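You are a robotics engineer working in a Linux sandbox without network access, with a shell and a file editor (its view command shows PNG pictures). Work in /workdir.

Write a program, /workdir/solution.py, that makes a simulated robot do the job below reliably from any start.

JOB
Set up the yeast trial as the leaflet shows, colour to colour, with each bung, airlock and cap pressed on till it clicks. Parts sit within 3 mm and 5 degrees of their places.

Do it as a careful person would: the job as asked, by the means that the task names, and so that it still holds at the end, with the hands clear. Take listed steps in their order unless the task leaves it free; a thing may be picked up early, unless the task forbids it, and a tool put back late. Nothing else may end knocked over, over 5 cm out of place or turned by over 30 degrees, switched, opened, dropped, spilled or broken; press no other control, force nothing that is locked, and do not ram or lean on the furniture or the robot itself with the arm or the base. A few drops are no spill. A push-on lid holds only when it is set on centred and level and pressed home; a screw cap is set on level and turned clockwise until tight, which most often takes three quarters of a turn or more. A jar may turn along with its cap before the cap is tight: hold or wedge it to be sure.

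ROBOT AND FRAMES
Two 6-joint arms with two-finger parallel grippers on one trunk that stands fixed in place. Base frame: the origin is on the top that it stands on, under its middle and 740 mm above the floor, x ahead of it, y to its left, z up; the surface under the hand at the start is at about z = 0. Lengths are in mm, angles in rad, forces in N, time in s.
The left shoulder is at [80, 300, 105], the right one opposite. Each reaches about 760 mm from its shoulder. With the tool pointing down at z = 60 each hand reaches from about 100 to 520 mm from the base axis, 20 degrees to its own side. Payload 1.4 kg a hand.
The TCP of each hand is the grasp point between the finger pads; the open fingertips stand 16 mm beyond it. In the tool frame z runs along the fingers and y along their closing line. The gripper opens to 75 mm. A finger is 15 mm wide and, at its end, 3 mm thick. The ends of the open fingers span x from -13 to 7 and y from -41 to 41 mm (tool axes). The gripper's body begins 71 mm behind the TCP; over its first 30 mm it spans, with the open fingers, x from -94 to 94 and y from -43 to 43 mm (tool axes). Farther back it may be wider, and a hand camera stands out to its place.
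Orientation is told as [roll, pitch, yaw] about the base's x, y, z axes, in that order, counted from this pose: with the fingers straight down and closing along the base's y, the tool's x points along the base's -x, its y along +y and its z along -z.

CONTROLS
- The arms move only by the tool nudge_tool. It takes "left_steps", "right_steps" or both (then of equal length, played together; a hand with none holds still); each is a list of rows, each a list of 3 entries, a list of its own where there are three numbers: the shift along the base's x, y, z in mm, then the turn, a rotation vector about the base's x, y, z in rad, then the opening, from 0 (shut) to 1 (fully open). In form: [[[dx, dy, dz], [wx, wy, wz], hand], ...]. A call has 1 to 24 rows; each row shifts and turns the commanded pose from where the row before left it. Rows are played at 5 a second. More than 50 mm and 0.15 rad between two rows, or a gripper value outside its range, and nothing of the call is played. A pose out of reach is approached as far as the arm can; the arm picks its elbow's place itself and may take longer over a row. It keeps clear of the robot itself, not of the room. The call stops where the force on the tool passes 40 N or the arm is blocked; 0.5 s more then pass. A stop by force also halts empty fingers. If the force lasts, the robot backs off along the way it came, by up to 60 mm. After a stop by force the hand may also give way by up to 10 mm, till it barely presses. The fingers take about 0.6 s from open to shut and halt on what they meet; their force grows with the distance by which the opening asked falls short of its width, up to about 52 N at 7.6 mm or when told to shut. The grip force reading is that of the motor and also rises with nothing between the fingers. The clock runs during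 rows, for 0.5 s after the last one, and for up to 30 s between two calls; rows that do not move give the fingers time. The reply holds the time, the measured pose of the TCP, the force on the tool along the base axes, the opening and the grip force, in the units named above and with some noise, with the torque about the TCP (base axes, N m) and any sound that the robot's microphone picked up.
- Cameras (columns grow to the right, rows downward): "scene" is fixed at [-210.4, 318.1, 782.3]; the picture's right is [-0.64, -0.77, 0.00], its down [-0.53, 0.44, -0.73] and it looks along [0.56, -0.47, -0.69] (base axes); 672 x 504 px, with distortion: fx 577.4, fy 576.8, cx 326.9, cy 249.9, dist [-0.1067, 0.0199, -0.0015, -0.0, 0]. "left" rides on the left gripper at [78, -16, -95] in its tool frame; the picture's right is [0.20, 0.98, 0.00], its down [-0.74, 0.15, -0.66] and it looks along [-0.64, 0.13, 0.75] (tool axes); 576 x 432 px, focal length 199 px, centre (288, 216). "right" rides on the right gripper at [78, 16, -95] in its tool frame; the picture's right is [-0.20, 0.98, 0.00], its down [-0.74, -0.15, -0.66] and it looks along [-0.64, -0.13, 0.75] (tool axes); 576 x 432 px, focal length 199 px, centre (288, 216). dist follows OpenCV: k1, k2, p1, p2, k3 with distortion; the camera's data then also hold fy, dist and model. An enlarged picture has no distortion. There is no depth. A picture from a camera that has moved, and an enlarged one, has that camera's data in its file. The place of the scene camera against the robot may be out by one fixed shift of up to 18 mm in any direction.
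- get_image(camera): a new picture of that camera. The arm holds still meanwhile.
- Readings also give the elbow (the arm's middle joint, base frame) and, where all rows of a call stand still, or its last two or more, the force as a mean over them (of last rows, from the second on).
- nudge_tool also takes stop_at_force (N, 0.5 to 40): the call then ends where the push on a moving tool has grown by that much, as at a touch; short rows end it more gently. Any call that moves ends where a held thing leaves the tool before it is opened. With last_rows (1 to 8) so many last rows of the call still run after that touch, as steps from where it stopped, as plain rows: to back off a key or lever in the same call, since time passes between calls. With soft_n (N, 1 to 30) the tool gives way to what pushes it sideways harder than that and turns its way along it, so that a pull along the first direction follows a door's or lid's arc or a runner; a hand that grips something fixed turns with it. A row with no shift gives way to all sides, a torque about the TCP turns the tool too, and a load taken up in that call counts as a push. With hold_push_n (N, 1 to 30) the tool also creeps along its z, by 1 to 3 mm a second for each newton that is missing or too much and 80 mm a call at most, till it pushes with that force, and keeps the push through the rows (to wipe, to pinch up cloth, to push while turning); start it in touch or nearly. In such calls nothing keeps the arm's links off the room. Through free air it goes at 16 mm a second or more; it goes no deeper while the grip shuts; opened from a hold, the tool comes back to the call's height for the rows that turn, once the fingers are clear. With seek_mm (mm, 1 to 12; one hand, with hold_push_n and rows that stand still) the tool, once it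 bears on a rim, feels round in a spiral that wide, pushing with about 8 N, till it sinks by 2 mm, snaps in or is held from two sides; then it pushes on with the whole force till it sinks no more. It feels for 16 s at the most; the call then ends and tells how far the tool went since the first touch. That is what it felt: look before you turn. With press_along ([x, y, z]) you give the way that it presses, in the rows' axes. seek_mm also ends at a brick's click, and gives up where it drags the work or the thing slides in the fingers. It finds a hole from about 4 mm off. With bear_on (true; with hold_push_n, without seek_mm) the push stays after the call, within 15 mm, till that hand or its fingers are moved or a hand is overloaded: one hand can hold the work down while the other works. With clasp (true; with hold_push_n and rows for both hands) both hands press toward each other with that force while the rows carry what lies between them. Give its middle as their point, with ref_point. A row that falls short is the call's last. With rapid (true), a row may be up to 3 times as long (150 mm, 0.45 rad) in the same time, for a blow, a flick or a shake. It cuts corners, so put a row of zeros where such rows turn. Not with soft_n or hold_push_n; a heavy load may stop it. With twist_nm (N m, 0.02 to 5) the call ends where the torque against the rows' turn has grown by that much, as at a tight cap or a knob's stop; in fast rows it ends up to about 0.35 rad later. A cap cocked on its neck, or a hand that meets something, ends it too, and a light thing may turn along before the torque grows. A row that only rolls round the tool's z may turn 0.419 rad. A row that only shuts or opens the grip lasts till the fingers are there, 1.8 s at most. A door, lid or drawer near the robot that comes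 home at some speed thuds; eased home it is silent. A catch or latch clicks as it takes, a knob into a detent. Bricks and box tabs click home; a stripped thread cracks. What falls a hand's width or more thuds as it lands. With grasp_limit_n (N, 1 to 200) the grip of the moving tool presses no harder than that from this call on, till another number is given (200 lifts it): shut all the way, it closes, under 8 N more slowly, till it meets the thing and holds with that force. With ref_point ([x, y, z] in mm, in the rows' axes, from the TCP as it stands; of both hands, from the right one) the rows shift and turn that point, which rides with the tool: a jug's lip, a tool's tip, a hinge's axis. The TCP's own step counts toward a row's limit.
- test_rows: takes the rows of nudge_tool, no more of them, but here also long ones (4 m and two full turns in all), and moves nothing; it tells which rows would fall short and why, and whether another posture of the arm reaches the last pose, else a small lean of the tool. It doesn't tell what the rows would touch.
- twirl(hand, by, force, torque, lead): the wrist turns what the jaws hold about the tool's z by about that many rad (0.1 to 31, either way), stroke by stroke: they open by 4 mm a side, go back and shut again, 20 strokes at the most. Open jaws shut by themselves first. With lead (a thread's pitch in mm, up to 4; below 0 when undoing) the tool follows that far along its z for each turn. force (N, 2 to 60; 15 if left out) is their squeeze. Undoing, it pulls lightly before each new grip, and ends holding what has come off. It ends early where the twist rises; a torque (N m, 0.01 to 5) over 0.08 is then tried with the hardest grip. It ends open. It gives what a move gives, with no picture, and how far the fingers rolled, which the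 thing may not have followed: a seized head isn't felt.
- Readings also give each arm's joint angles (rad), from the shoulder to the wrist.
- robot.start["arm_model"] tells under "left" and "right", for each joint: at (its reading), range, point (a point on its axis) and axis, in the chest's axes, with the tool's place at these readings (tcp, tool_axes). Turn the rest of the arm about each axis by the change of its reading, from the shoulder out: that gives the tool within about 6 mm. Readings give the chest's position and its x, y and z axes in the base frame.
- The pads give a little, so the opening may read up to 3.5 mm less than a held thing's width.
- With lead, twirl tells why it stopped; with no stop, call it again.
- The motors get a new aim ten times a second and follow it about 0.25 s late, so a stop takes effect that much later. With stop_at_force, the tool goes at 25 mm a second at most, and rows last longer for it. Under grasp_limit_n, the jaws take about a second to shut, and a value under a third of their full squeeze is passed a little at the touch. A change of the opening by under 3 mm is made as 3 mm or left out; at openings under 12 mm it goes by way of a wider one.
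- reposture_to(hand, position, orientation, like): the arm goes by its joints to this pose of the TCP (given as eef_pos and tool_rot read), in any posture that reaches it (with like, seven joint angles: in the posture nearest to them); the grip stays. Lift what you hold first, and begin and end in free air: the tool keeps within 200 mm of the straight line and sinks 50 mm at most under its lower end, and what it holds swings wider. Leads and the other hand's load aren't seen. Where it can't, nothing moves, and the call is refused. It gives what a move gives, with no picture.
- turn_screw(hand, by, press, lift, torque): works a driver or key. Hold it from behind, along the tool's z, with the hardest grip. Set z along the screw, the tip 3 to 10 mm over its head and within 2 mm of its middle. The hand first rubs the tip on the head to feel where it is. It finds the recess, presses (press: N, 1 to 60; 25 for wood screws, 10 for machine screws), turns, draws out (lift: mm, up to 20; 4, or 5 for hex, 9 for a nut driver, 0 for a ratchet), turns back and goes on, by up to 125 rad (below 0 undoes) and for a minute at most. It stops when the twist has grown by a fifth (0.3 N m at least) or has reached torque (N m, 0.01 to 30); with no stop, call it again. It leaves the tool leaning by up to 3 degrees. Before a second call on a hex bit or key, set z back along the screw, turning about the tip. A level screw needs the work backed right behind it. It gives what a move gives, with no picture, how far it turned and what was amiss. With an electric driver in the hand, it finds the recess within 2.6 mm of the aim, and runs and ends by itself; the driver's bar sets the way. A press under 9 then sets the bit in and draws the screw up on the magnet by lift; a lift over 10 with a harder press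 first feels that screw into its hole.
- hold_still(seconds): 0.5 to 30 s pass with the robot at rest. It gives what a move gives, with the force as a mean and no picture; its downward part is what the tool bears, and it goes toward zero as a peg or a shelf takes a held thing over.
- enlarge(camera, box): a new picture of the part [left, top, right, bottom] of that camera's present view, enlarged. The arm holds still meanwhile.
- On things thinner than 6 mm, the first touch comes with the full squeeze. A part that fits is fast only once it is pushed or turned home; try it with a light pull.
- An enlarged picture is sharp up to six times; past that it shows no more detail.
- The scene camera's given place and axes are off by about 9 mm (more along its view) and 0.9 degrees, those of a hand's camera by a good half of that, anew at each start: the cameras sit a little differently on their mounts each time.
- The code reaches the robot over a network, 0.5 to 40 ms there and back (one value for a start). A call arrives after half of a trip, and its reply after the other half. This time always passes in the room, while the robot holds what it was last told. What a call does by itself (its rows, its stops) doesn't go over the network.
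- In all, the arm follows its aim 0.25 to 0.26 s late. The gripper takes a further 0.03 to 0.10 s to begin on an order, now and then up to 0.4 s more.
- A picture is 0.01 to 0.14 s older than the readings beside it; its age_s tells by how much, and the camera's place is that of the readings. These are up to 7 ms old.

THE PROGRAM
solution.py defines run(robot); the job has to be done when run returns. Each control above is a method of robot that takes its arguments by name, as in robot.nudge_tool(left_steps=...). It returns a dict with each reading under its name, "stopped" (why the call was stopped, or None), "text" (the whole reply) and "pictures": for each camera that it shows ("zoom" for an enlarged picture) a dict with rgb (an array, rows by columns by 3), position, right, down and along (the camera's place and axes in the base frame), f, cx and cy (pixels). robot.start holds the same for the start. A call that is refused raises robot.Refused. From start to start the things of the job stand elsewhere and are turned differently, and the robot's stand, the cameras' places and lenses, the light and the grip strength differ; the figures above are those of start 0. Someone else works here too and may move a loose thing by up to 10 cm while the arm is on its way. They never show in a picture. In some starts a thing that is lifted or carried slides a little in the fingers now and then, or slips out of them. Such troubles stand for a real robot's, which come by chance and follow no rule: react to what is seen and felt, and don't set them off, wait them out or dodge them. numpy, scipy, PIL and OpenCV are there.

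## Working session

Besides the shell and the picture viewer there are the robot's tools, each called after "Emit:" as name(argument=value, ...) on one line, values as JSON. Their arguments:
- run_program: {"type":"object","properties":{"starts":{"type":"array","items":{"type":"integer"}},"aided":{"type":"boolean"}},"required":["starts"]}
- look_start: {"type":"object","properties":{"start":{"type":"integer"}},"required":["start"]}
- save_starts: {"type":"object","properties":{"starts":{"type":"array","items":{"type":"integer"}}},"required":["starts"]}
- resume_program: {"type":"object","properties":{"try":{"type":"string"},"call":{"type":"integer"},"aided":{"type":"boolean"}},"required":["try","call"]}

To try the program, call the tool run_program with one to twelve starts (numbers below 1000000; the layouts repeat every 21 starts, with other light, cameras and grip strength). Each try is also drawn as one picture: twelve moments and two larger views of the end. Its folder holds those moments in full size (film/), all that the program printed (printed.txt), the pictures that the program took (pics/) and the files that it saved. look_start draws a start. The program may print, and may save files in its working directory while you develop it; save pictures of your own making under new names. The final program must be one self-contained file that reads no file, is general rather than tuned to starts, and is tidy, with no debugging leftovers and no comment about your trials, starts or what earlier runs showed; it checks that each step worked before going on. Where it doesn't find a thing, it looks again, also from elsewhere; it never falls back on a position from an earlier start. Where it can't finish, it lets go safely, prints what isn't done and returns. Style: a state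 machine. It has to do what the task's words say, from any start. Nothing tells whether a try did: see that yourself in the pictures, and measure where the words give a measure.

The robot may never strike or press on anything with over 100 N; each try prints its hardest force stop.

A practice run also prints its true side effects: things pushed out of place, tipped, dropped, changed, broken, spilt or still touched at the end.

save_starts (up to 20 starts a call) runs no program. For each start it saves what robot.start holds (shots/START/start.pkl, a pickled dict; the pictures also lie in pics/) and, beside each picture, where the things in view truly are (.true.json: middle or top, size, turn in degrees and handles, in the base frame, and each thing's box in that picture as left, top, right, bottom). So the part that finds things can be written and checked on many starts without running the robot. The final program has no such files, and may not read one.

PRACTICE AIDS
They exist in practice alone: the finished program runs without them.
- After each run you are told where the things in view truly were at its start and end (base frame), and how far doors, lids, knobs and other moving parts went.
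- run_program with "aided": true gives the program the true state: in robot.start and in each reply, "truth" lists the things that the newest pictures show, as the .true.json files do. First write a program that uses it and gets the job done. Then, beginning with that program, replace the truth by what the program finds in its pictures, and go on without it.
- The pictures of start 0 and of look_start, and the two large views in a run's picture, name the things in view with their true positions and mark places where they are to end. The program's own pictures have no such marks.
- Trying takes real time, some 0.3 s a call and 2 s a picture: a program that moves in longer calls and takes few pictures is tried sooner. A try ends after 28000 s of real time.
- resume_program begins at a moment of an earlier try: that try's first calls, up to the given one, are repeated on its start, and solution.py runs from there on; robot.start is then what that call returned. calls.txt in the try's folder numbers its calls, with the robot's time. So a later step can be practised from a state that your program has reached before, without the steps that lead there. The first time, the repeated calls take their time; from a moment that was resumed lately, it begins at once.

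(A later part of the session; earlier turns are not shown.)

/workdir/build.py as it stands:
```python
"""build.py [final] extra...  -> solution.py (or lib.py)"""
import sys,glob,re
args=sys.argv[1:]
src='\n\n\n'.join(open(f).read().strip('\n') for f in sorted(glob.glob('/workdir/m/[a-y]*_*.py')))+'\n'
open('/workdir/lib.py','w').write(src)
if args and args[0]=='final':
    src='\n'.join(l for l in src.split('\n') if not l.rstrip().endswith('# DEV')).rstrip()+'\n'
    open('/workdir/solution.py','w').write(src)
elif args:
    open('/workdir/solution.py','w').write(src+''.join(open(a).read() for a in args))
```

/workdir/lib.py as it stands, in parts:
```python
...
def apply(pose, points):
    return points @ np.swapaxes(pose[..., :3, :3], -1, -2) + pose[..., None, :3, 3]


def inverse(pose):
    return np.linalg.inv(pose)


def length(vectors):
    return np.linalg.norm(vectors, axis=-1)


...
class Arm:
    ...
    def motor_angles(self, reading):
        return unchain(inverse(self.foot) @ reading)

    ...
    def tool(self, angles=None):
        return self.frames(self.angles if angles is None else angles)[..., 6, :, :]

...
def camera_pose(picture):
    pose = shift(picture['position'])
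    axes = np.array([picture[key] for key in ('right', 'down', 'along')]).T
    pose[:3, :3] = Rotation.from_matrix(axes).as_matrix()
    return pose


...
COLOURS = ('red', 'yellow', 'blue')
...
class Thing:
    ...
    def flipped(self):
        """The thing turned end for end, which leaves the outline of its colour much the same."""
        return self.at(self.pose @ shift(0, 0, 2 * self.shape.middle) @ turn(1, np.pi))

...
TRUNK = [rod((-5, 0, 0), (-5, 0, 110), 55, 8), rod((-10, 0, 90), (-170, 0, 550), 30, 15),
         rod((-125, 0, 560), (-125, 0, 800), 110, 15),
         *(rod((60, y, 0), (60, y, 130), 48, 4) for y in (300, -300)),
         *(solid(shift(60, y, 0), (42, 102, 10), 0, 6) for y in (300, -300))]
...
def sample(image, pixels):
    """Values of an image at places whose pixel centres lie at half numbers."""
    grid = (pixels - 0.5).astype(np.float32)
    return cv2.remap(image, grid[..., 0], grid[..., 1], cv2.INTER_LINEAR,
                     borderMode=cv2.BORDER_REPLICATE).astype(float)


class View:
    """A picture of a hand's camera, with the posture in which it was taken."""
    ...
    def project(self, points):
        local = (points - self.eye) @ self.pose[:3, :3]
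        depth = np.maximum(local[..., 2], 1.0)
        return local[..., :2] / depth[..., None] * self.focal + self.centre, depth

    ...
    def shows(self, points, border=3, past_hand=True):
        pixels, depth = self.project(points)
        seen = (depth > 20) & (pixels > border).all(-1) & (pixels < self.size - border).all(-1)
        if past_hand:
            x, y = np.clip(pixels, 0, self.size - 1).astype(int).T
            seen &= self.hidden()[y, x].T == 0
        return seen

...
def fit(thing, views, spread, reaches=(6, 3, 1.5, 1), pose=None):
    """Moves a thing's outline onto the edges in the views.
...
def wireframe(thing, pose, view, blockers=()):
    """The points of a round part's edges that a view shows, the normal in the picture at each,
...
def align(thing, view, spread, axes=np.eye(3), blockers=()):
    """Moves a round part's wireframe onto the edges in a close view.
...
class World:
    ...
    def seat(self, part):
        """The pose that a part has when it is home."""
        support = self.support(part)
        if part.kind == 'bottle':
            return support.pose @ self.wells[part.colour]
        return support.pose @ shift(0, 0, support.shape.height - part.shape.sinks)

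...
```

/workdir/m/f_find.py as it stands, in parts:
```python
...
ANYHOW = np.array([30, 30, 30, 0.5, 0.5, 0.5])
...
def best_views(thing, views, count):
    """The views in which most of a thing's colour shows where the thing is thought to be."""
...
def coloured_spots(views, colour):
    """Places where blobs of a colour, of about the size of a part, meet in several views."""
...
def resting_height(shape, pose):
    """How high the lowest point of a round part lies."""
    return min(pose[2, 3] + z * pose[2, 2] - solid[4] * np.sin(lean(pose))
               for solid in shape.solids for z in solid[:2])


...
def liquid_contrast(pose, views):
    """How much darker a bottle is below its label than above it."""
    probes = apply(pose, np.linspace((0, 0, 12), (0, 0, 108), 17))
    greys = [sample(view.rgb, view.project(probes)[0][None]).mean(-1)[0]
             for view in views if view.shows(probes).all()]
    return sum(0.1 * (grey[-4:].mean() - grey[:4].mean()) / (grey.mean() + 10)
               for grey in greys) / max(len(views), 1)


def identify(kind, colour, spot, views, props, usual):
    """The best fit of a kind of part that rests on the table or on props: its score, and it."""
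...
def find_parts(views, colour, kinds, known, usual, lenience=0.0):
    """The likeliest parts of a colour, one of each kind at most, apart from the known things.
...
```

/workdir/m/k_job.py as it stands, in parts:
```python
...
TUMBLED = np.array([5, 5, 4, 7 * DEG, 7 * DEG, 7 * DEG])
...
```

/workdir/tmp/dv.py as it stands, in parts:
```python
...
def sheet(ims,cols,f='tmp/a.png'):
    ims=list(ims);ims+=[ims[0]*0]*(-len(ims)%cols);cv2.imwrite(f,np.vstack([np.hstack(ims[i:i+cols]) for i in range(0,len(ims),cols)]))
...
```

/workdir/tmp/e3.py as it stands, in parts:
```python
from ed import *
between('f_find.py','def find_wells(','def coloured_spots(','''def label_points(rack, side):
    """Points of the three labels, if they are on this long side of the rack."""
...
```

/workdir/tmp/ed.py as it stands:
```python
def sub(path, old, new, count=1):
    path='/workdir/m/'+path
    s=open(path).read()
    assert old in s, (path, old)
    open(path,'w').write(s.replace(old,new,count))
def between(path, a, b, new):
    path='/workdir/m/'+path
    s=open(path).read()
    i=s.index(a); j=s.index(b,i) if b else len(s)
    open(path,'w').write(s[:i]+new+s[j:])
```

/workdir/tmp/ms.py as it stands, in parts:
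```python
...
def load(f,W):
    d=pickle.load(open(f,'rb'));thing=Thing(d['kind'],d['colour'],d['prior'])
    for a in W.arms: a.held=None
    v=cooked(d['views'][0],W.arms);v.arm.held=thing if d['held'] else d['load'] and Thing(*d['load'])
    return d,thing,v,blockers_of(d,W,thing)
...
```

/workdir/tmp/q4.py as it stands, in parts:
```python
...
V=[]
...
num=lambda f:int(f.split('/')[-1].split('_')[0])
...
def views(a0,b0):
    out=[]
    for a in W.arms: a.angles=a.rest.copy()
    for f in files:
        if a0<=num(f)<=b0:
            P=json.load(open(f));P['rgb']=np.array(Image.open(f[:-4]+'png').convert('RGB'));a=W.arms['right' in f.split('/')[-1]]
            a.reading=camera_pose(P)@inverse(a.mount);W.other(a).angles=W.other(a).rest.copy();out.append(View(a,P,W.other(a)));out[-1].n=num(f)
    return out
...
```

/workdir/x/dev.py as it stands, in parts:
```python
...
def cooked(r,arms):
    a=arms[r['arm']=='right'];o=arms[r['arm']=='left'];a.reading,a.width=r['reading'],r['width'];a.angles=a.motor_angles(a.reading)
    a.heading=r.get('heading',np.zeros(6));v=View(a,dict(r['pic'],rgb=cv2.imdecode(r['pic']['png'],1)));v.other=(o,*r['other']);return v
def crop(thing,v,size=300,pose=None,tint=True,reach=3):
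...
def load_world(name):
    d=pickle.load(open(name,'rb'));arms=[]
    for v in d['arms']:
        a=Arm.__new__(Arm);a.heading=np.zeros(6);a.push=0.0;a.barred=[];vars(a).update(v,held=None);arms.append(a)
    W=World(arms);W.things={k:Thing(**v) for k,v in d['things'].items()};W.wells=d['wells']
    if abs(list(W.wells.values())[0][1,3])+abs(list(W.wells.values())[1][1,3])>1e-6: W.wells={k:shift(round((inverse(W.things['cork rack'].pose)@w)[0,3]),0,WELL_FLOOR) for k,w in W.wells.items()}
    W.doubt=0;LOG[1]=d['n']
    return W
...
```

```bash
cd /workdir && cat > tmp/q6.py <<'EOF'
from q4 import *
lib.log=lambda *a:print('    ',*[str(x)[:300] for x in a])
W.things.pop('blue bottle');W.things.pop('blue bung',None)
for c in ('red','yellow'): W.things[c+' bottle'].pose=W.seat(W.things[c+' bottle'])
ims=[]
for a,b in ((1380,1385),(1380,1390),(1380,1407),(1380,1486),(1509,1610)):
    vs=views(a,b)
    for usual in (True,False):
      for s,p in find_parts(vs,'blue',['bottle'],W.things.values(),usual):
        near=best_views(p,vs,5);print(a,b,round(s,2),ctr(p),p.pose[:3,2].round(2),[v.n for v in near])
        for q in (p,p.flipped()):
            pose,sc=fit(q,near,ANYHOW);print('      ',round(sc,3),round(liquid_contrast(pose,near),3),resting_height(q.shape,pose).round(1),pose[:3,2].round(2),[round(liquid_contrast(pose,[v]),3) for v in near])
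        if b==1486: ims+=[crop(p,v,260,tint=False) for v in near]
sheet(ims,5)
for n in (1493,1496):
    f=f'runs/{run}/pics/{n}_zoom.json';P=json.load(open(f));P['rgb']=np.array(Image.open(f[:-4]+'png').convert('RGB'));a=W.arms[1]
    a.reading=camera_pose(P)@inverse(a.mount);a.width=57;a.angles=a.motor_angles(a.reading);v=View(a,P,None);print(n,a.tool()[:3,3])
    for q in (p,p.flipped()):
        pose,e=align(q,v,TUMBLED);print('   ',round(e,2),ctr(q,pose),pose[:3,2].round(2),liquid_contrast(pose,[v]))
EOF
./py tmp/q6.py
```

```text
     blue True []
     blue False []
     blue True []
     blue False []
     blue True []
     blue False [('bottle', 261.0, -368.0, 30.0, 0.65)]
1380 1407 0.1 [ 259.3 -364.8   29.9] lean 89.4 [-0.4  0.9  0. ] [1399, 1396, 1380, 1407]
       0.619 0.0 1.3 [-0.4  0.9  0. ] [0.0, 0.0, 0.0, 0.0]
       0.637 0.0 1.5 [ 0.4 -0.9 -0. ] [0.0, 0.0, 0.0, 0.0]
     blue True []
     blue False []
     blue True []
     blue False []Traceback (most recent call last):
  File "/workdir/tmp/q6.py", line 14, in <module>
    sheet(ims,5)
    ~~~~~^^^^^^^
  File "/workdir/tmp/dv.py", line 13, in sheet
    ims=list(ims);ims+=[ims[0]*0]*(-len(ims)%cols);cv2.imwrite(f,np.vstack([np.hstack(ims[i:i+cols]) for i in range(0,len(ims),cols)]))
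                        ~~~^^^
IndexError: list index out of range
```

View /workdir/tmp/a.png

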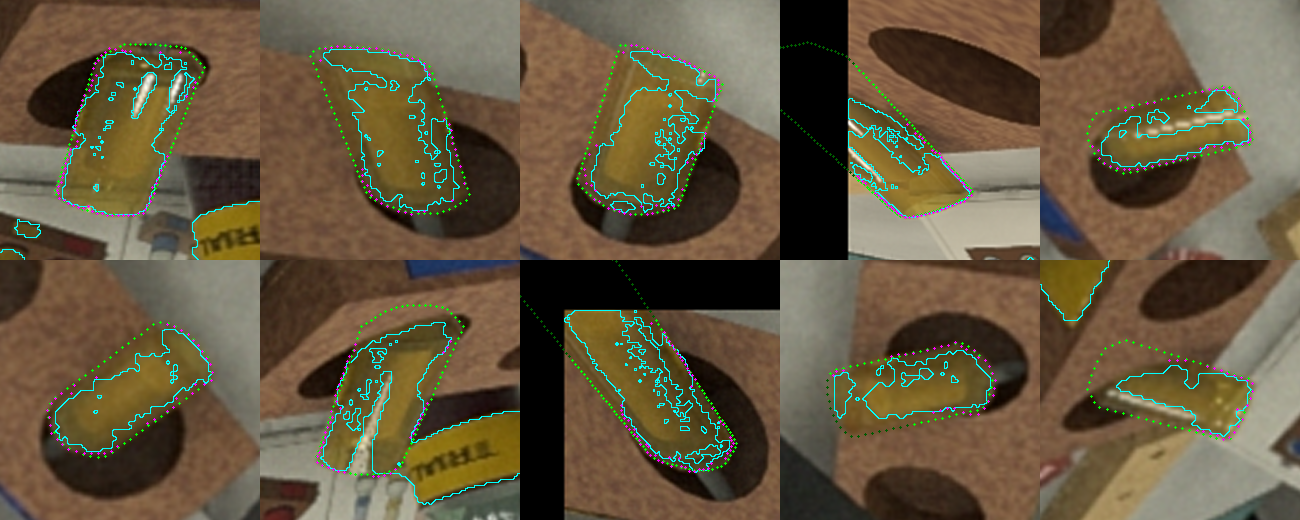

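```bash
cd /workdir && cat > tmp/q6.py <<'EOF'
from q4 import *
lib.log=lambda *a:print('    ',*[str(x)[:300] for x in a])
W.things.pop('blue bottle');W.things.pop('blue bung',None)
for c in ('red','yellow'): W.things[c+' bottle'].pose=W.seat(W.things[c+' bottle'])
ims=[]
vs=views(1380,1407);s,p=find_parts(vs,'blue',['bottle'],W.things.values(),False)[0]
for v in best_views(p,vs,5):
    ims.append(crop(p,v,260,tint=False));print(v.n,v.shows(apply(p.pose, np.linspace((0, 0, 12), (0, 0, 108), 17)))*1)
sheet(ims,5)
for n in (1493,1496):
    f=f'runs/{run}/pics/{n}_zoom.json';P=json.load(open(f));P['rgb']=np.array(Image.open(f[:-4]+'png').convert('RGB'));a=W.arms[1]
    a.reading=camera_pose(P)@inverse(a.mount);a.width=57;a.angles=a.motor_angles(a.reading);v=View(a,P,None);print(n,a.tool()[:3,3])
    for q in (p,p.flipped()):
        pose,e=align(q,v,TUMBLED);print('   ',round(e,2),ctr(q,pose),pose[:3,2].round(2),wireframe(q,pose,v)[2])
for a,b in ((1380,1385),(1380,1390),(1380,1486),(1509,1610)):
    vs=views(a,b);print(a,b,np.round(coloured_spots(vs,'blue')).tolist())
    for s in coloured_spots(vs,'blue'):
        if length(s-p.middle)<45: sc,q=identify('bottle','blue',s,vs,TRUNK,False);print('    ',s,round(sc,2),q and q.pose[:3,2])
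# flips of upright and lying bottles in earlier close looks
for r,pat in (('040_start205','06[01]*bottle'),('046_start3150','02[48]*bottle')):
    W2=load_world(f'runs/{r}/state.pkl')
    for f in sorted(glob.glob(f'runs/{r}/fits/{pat}.pkl')):
        d=pickle.load(open(f,'rb'));v=cooked(d['views'][0],W2.arms);t=Thing(d['kind'],d['colour'],d['prior']);out=[]
        for q in (t,t.flipped()):
            pose,e=align(q,v,TUMBLED,np.eye(3),d['blockers']);out+=[round(e,2),round(wireframe(q,pose,v,d['blockers'])[2],2)]
        print(f[-22:],np.array(out).tolist())
EOF
./py tmp/q6.py
```

```text
     blue False [('bottle', 261.0, -368.0, 30.0, 0.65)]
1399 [0 0 0 0 1 1 1 1 1 1 1 1 1 1 1 1 1]
1396 [1 1 1 1 1 1 1 1 1 1 0 0 0 0 0 0 0]
1380 [1 1 1 1 1 1 1 1 1 1 1 1 1 1 1 0 0]
1407 [0 0 0 0 0 0 0 0 0 0 0 1 1 1 1 1 1]
1493 [ 234.  -306.    80.5]
    0.41 [ 261.4 -361.2   27.8] lean 89.2 [-0.4  0.9  0. ] 1.0
    0.7 [ 264.9 -368.3   27.5] lean 90.4 [ 0.4 -0.9 -0. ] 0.6228571428571429
1496 [ 235.8 -307.9   58.5]
    0.47 [ 261.4 -362.5   27.3] lean 88.9 [-0.4  0.9  0. ] 1.0
    0.74 [ 265.  -369.8   26.9] lean 90.3 [ 0.4 -0.9 -0. ] 0.5833333333333334
1380 1385 [[267.0, -328.0, -7.0], [343.0, 90.0, 20.0], [408.0, -633.0, 2.0]]
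1380 1390 [[343.0, 90.0, 20.0], [267.0, -328.0, -7.0], [337.0, -284.0, 16.0], [408.0, -633.0, 2.0]]
1380 1486 [[342.0, 85.0, 20.0], [395.0, -633.0, 13.0], [246.0, -380.0, 39.0], [333.0, -289.0, 19.0], [258.0, -406.0, 122.0], [400.0, -608.0, 44.0]]
     [ 245.9 -380.4   38.8] 0.5 [ 0.4 -0.9  0. ]
1509 1610 [[394.0, -632.0, 16.0], [341.0, 88.0, 18.0], [244.0, -380.0, 33.0], [331.0, -293.0, 23.0], [274.0, -362.0, 45.0]]
     [ 244.  -380.2   33.4] 0.12 [-0.9 -0.3 -0.4]
     [ 274.4 -362.3   44.7] 0.26 [ 0.4 -0.9 -0.1]
fits/0609_m_bottle.pkl [0.6, 1.0, 0.8, 1.0]
fits/0612_m_bottle.pkl [0.63, 1.0, 0.79, 1.0]
fits/0241_m_bottle.pkl [0.62, 1.0, 0.83, 0.86]
fits/0244_m_bottle.pkl [0.62, 1.0, 0.84, 0.84]
fits/0283_m_bottle.pkl [0.65, 1.0, 0.79, 0.91]
fits/0286_m_bottle.pkl [0.62, 1.0, 0.76, 0.9]
```

View /workdir/tmp/a.png

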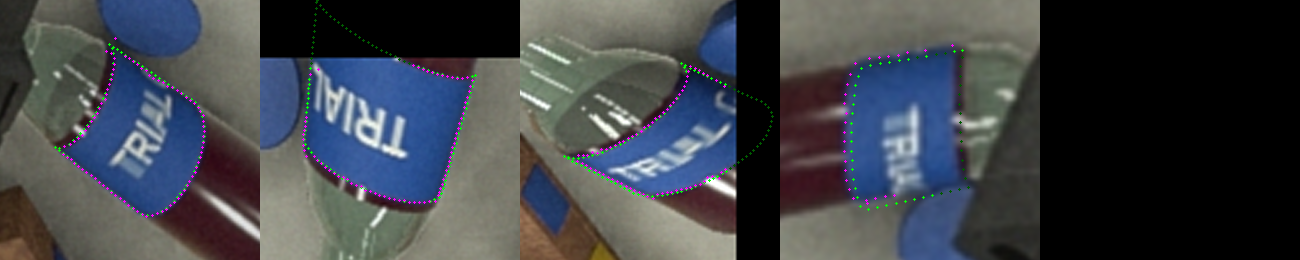

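```bash
cd /workdir && cat > tmp/e.py <<'EOF'
from ed import *
sub('f_find.py', '''    probes = apply(pose, np.linspace((0, 0, 12), (0, 0, 108), 17))
    greys = [sample(view.rgb, view.project(probes)[0][None]).mean(-1)[0]
             for view in views if view.shows(probes).all()]
    return sum(0.1 * (grey[-4:].mean() - grey[:4].mean()) / (grey.mean() + 10)
               for grey in greys) / max(len(views), 1)
''', '''    def greys(low, high):
        probes = apply(pose, np.linspace((0, 0, low), (0, 0, high), 4))
        return [rgb.mean() for view in views
                for rgb in sample(view.rgb, view.project(probes)[0][None])[0, view.shows(probes)]]

    below, above = greys(12, 30), greys(90, 108)
    if not (below and above):
        return 0.0
    return 0.2 * (np.mean(above) - np.mean(below)) / (np.mean(above + below) + 10)
''')
EOF
PYTHONPATH=tmp python3 tmp/e.py; cat > tmp/q7.py <<'EOF'
from q4 import *
lib.log=lambda *a:print('    ',*[str(x)[:300] for x in a])
for c in COLOURS:
    t=W.things[c+' bottle']
    for vs in (V[:24],V[24:],views(300,405),views(406,510)):
        near=best_views(t,vs,5);print(c,round(liquid_contrast(t.pose,near),3),round(liquid_contrast(t.flipped().pose,near),3),end=' | ')
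    print()
W.things.pop('blue bottle');W.things.pop('blue bung',None)
for c in ('red','yellow'): W.things[c+' bottle'].pose=W.seat(W.things[c+' bottle'])
for a,b in ((1380,1407),(1380,1486),(1509,1610)):
  for le in (0,.13):
    print(a,b,le,[(round(s,2),ctr(p),p.pose[:3,2].round(1)) for s,p in find_parts(views(a,b),'blue',['bottle'],W.things.values(),False,le)])
run='040_start205';W=load_world(f'runs/{run}/state.pkl');import q4;q4.W=W
q4.files=sorted((f for f in glob.glob(f'runs/{run}/pics/*.json') if num(f) and f.endswith(('left.json','right.json'))),key=num)
print([num(f) for f in q4.files if num(f)>300])
W.things.pop('red bottle');vs=views(520,650)
for s,p in find_parts(vs,'red',['bottle'],W.things.values(),False): print(s,ctr(p),p.pose[:3,2],liquid_contrast(p.pose,best_views(p,vs,5)))
EOF
./py tmp/q7.py
```

```text
red 0.033 -0.033 | red 0.033 -0.033 | red 0.099 -0.099 | red 0.0 0.0 | 
yellow -0.007 0.007 | yellow 0.11 -0.11 | yellow 0.088 -0.088 | yellow 0.038 -0.038 | 
blue 0.035 -0.035 | blue 0.069 -0.069 | blue 0.194 -0.194 | blue 0.139 -0.139 | 
     blue False [('bottle', 261.0, -368.0, 30.0, 0.74)]
1380 1407 0 [(np.float64(0.19), '[ 262.7 -371.7   29.7] lean 90.4', array([ 0.4, -0.9, -0. ]))]
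     blue False [('bottle', 261.0, -368.0, 30.0, 0.74)]
1380 1407 0.13 [(np.float64(0.32), '[ 262.7 -371.7   29.7] lean 90.4', array([ 0.4, -0.9, -0. ]))]
     blue False [('bottle', 261.0, -369.0, 30.0, 0.57)]
1380 1486 0 [(np.float64(0.02), '[ 262.4 -372.2   29.8] lean 88.6', array([ 0.4, -0.9,  0. ]))]
     blue False [('bottle', 261.0, -369.0, 30.0, 0.57)]
1380 1486 0.13 [(np.float64(0.15), '[ 262.4 -372.2   29.8] lean 88.6', array([ 0.4, -0.9,  0. ]))]
     blue False []
1509 1610 0 []
     blue False []
1509 1610 0.13 []
[301, 307, 314, 320, 323, 328, 336, 431, 434, 437, 440, 446, 451, 454, 459, 462, 465, 471, 474, 477, 480, 485, 488, 494, 499, 506, 509, 512, 515, 518, 522, 527, 530, 533, 538, 543, 547, 552, 555, 558, 561, 566, 571, 575, 578, 581, 584, 589, 592, 595, 598, 601, 607, 614, 617, 620, 623, 628, 631, 634, 639, 643, 646]
     red False [('bottle', 303.0, 77.0, 28.0, 0.83)]
0.2846141412448503 [301.3  81.   27.6] lean 90.4 [-0.5  0.9 -0. ] 0.09458299872850165
```

```bash
cd /workdir && ls m tmp | head -120 && diff solution.py tmp/final_048.py && echo same && python3 build.py && wc -l m/*.py
```

```text
m:
a_head.py
b_arm.py
c_things.py
d_view.py
da_wire.py
e_calib.py
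f_find.py
g_plan.py
h_robot.py
i_survey.py
j_grasp.py
k_job.py

tmp:
a.png
b.png
c.png
c1.py
c2.py
c3.py
c4.py
c5.py
c6.py
d1.py
d10.py
d11.py
d2.py
d3.py
d4.py
d5.py
d6.py
d7.py
d8.py
d9.py
dv.py
e.py
e1.py
e2.py
e3.py
ed.py
f1.py
fake.py
fake_1052.txt
fake_1184.txt
fake_128.txt
fake_135.txt
fake_137.txt
fake_139.txt
fake_142.txt
fake_144.txt
fake_145.txt
fake_155.txt
fake_157.txt
fake_161.txt
fake_168.txt
fake_187.txt
fake_195.txt
fake_198.txt
fake_205.txt
fake_2111.txt
fake_2112.txt
fake_2113.txt
fake_2114.txt
fake_2115.txt
fake_2116.txt
fake_3.txt
fake_6.txt
final_041.py
final_047.py
final_048.py
fl.py
fr.py
g1.py
g2.py
g3.py
g4.py
inhand.pkl
j1.py
j2.py
j3.py
j4.py
j5.py
k1.py
k2.py
lay.py
lib_mc.py
lint.py
m_bak1
m_bak10
m_bak11
m_bak12
m_bak13
m_bak2
m_bak3
m_bak4
m_bak5
m_bak6
m_bak7
m_bak8
m_bak9
map.py
mask.png
mc.py
mc1.txt
mcfail_1_156.pkl
mcfail_1_314.pkl
mcfail_1_326.pkl
mcfail_1_476.pkl
mo.png
mo1.png
ms.py
ms1.pkl
ms2.pkl
ms_r.py
mv.py
n1.py
n2.py
n3.py
n4.py
same
   134 m/a_head.py
   220 m/b_arm.py
   139 m/c_things.py
   171 m/d_view.py
   126 m/da_wire.py
   148 m/e_calib.py
   238 m/f_find.py
   213 m/g_plan.py
   188 m/h_robot.py
    90 m/i_survey.py
   275 m/j_grasp.py
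   503 m/k_job.py
  2445 total
```

```bash
cd /workdir && python3 build.py final && python3 tmp/lint.py 100; cp solution.py tmp/final_053.py; diff tmp/final_048.py solution.py; wc -l solution.py
```

```text
2414 lines
long Counter()
never read ['_', '__init__', '__str__', 'approach', 'carry', 'check', 'choose', 'engage', 'finish', 'grip', 'insert', 'let_go', 'lift', 'line_up', 'loosen', 'press', 'recover', 'release', 'set_down', 'survey']
undefined {'refusal', 'trouble'}
1115,1119c1115,1123
<     probes = apply(pose, np.linspace((0, 0, 12), (0, 0, 108), 17))
<     greys = [sample(view.rgb, view.project(probes)[0][None]).mean(-1)[0]
<              for view in views if view.shows(probes).all()]
<     return sum(0.1 * (grey[-4:].mean() - grey[:4].mean()) / (grey.mean() + 10)
<                for grey in greys) / max(len(views), 1)
---
>     def greys(low, high):
>         probes = apply(pose, np.linspace((0, 0, low), (0, 0, high), 4))
>         return [rgb.mean() for view in views
>                 for rgb in sample(view.rgb, view.project(probes)[0][None])[0, view.shows(probes)]]
> 
>     below, above = greys(12, 30), greys(90, 108)
>     if not (below and above):
>         return 0.0
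>     return 0.2 * (np.mean(above) - np.mean(below)) / (np.mean(above + below) + 10)
1122,1123c1126,1127
< def identify(kind, colour, spot, views, usual):
<     """The best fit of a kind of part at a spot: its score and the part."""
---
> def identify(kind, colour, spot, views, props, usual):
>     """The best fit of a kind of part that rests on the table or on props: its score, and it."""
1138c1142,1143
<             score -= 0.03 * max(0, -height - 3, usual * height - 3)
---
>             afloat = height if usual else min(height, part.gap_to(props)) - 5
>             score -= 0.03 * max(0, -height - 3, afloat - 3)
1143c1148
< def find_parts(views, colour, kinds, known, usual):
---
> def find_parts(views, colour, kinds, known, usual, lenience=0.0):
1146,1147c1151,1152
<     usual tells whether to seek them as they usually stand on the table, or in any pose.
<     Gives pairs of how sure a part is, and the part.
---
>     usual tells whether to seek them as they usually stand on the table, or in any pose; lenience,
>     how much more of them may be hidden. Gives pairs of how sure a part is, and the part.
1154,1155c1159,1164
<     solids = TRUNK + [each for thing in known for each in thing.solids()
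<                       if thing.colour == colour or thing.kind not in KINDS]
---
>     def explained(spot, thing):
>         raised = spot + 15 * UP * (thing.kind == 'rack')  # a part may stick out of a well
>         return ((thing.colour == colour or thing.kind not in KINDS)
>                 and gaps(raised[None, None], 0, thing.solids())[0] < 6)
> 
>     props = TRUNK + [each for thing in known for each in thing.solids() if thing.kind != 'leaflet']
1157,1158c1166,1168
<              if gaps(spot[None, None], 0, solids)[0] > 6]
<     least, options = 0.45 if usual else 0.55, []
---
>              if gaps(spot[None, None], 0, TRUNK)[0] > 6
>              and not any(explained(spot, thing) for thing in known)]
>     least, options = (0.45 if usual else 0.55) - lenience, []
1160c1170
<         fits = [identify(kind, colour, spot, views, usual) for spot in spots]
---
>         fits = [identify(kind, colour, spot, views, props, usual) for spot in spots]
2380,2381c2390,2393
<             found = [each for usual in (True, False)
<                      for each in find_parts(views, colour, [kind], world.things.values(), usual)]
---
>             sought = (views, colour, [kind], world.things.values())
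>             found = find_parts(*sought, usual=True) + find_parts(*sought, usual=False)
>             if not found and len(targets) == len(table):
>                 found = find_parts(*sought, usual=False, lenience=0.13)
2413 solution.py
```

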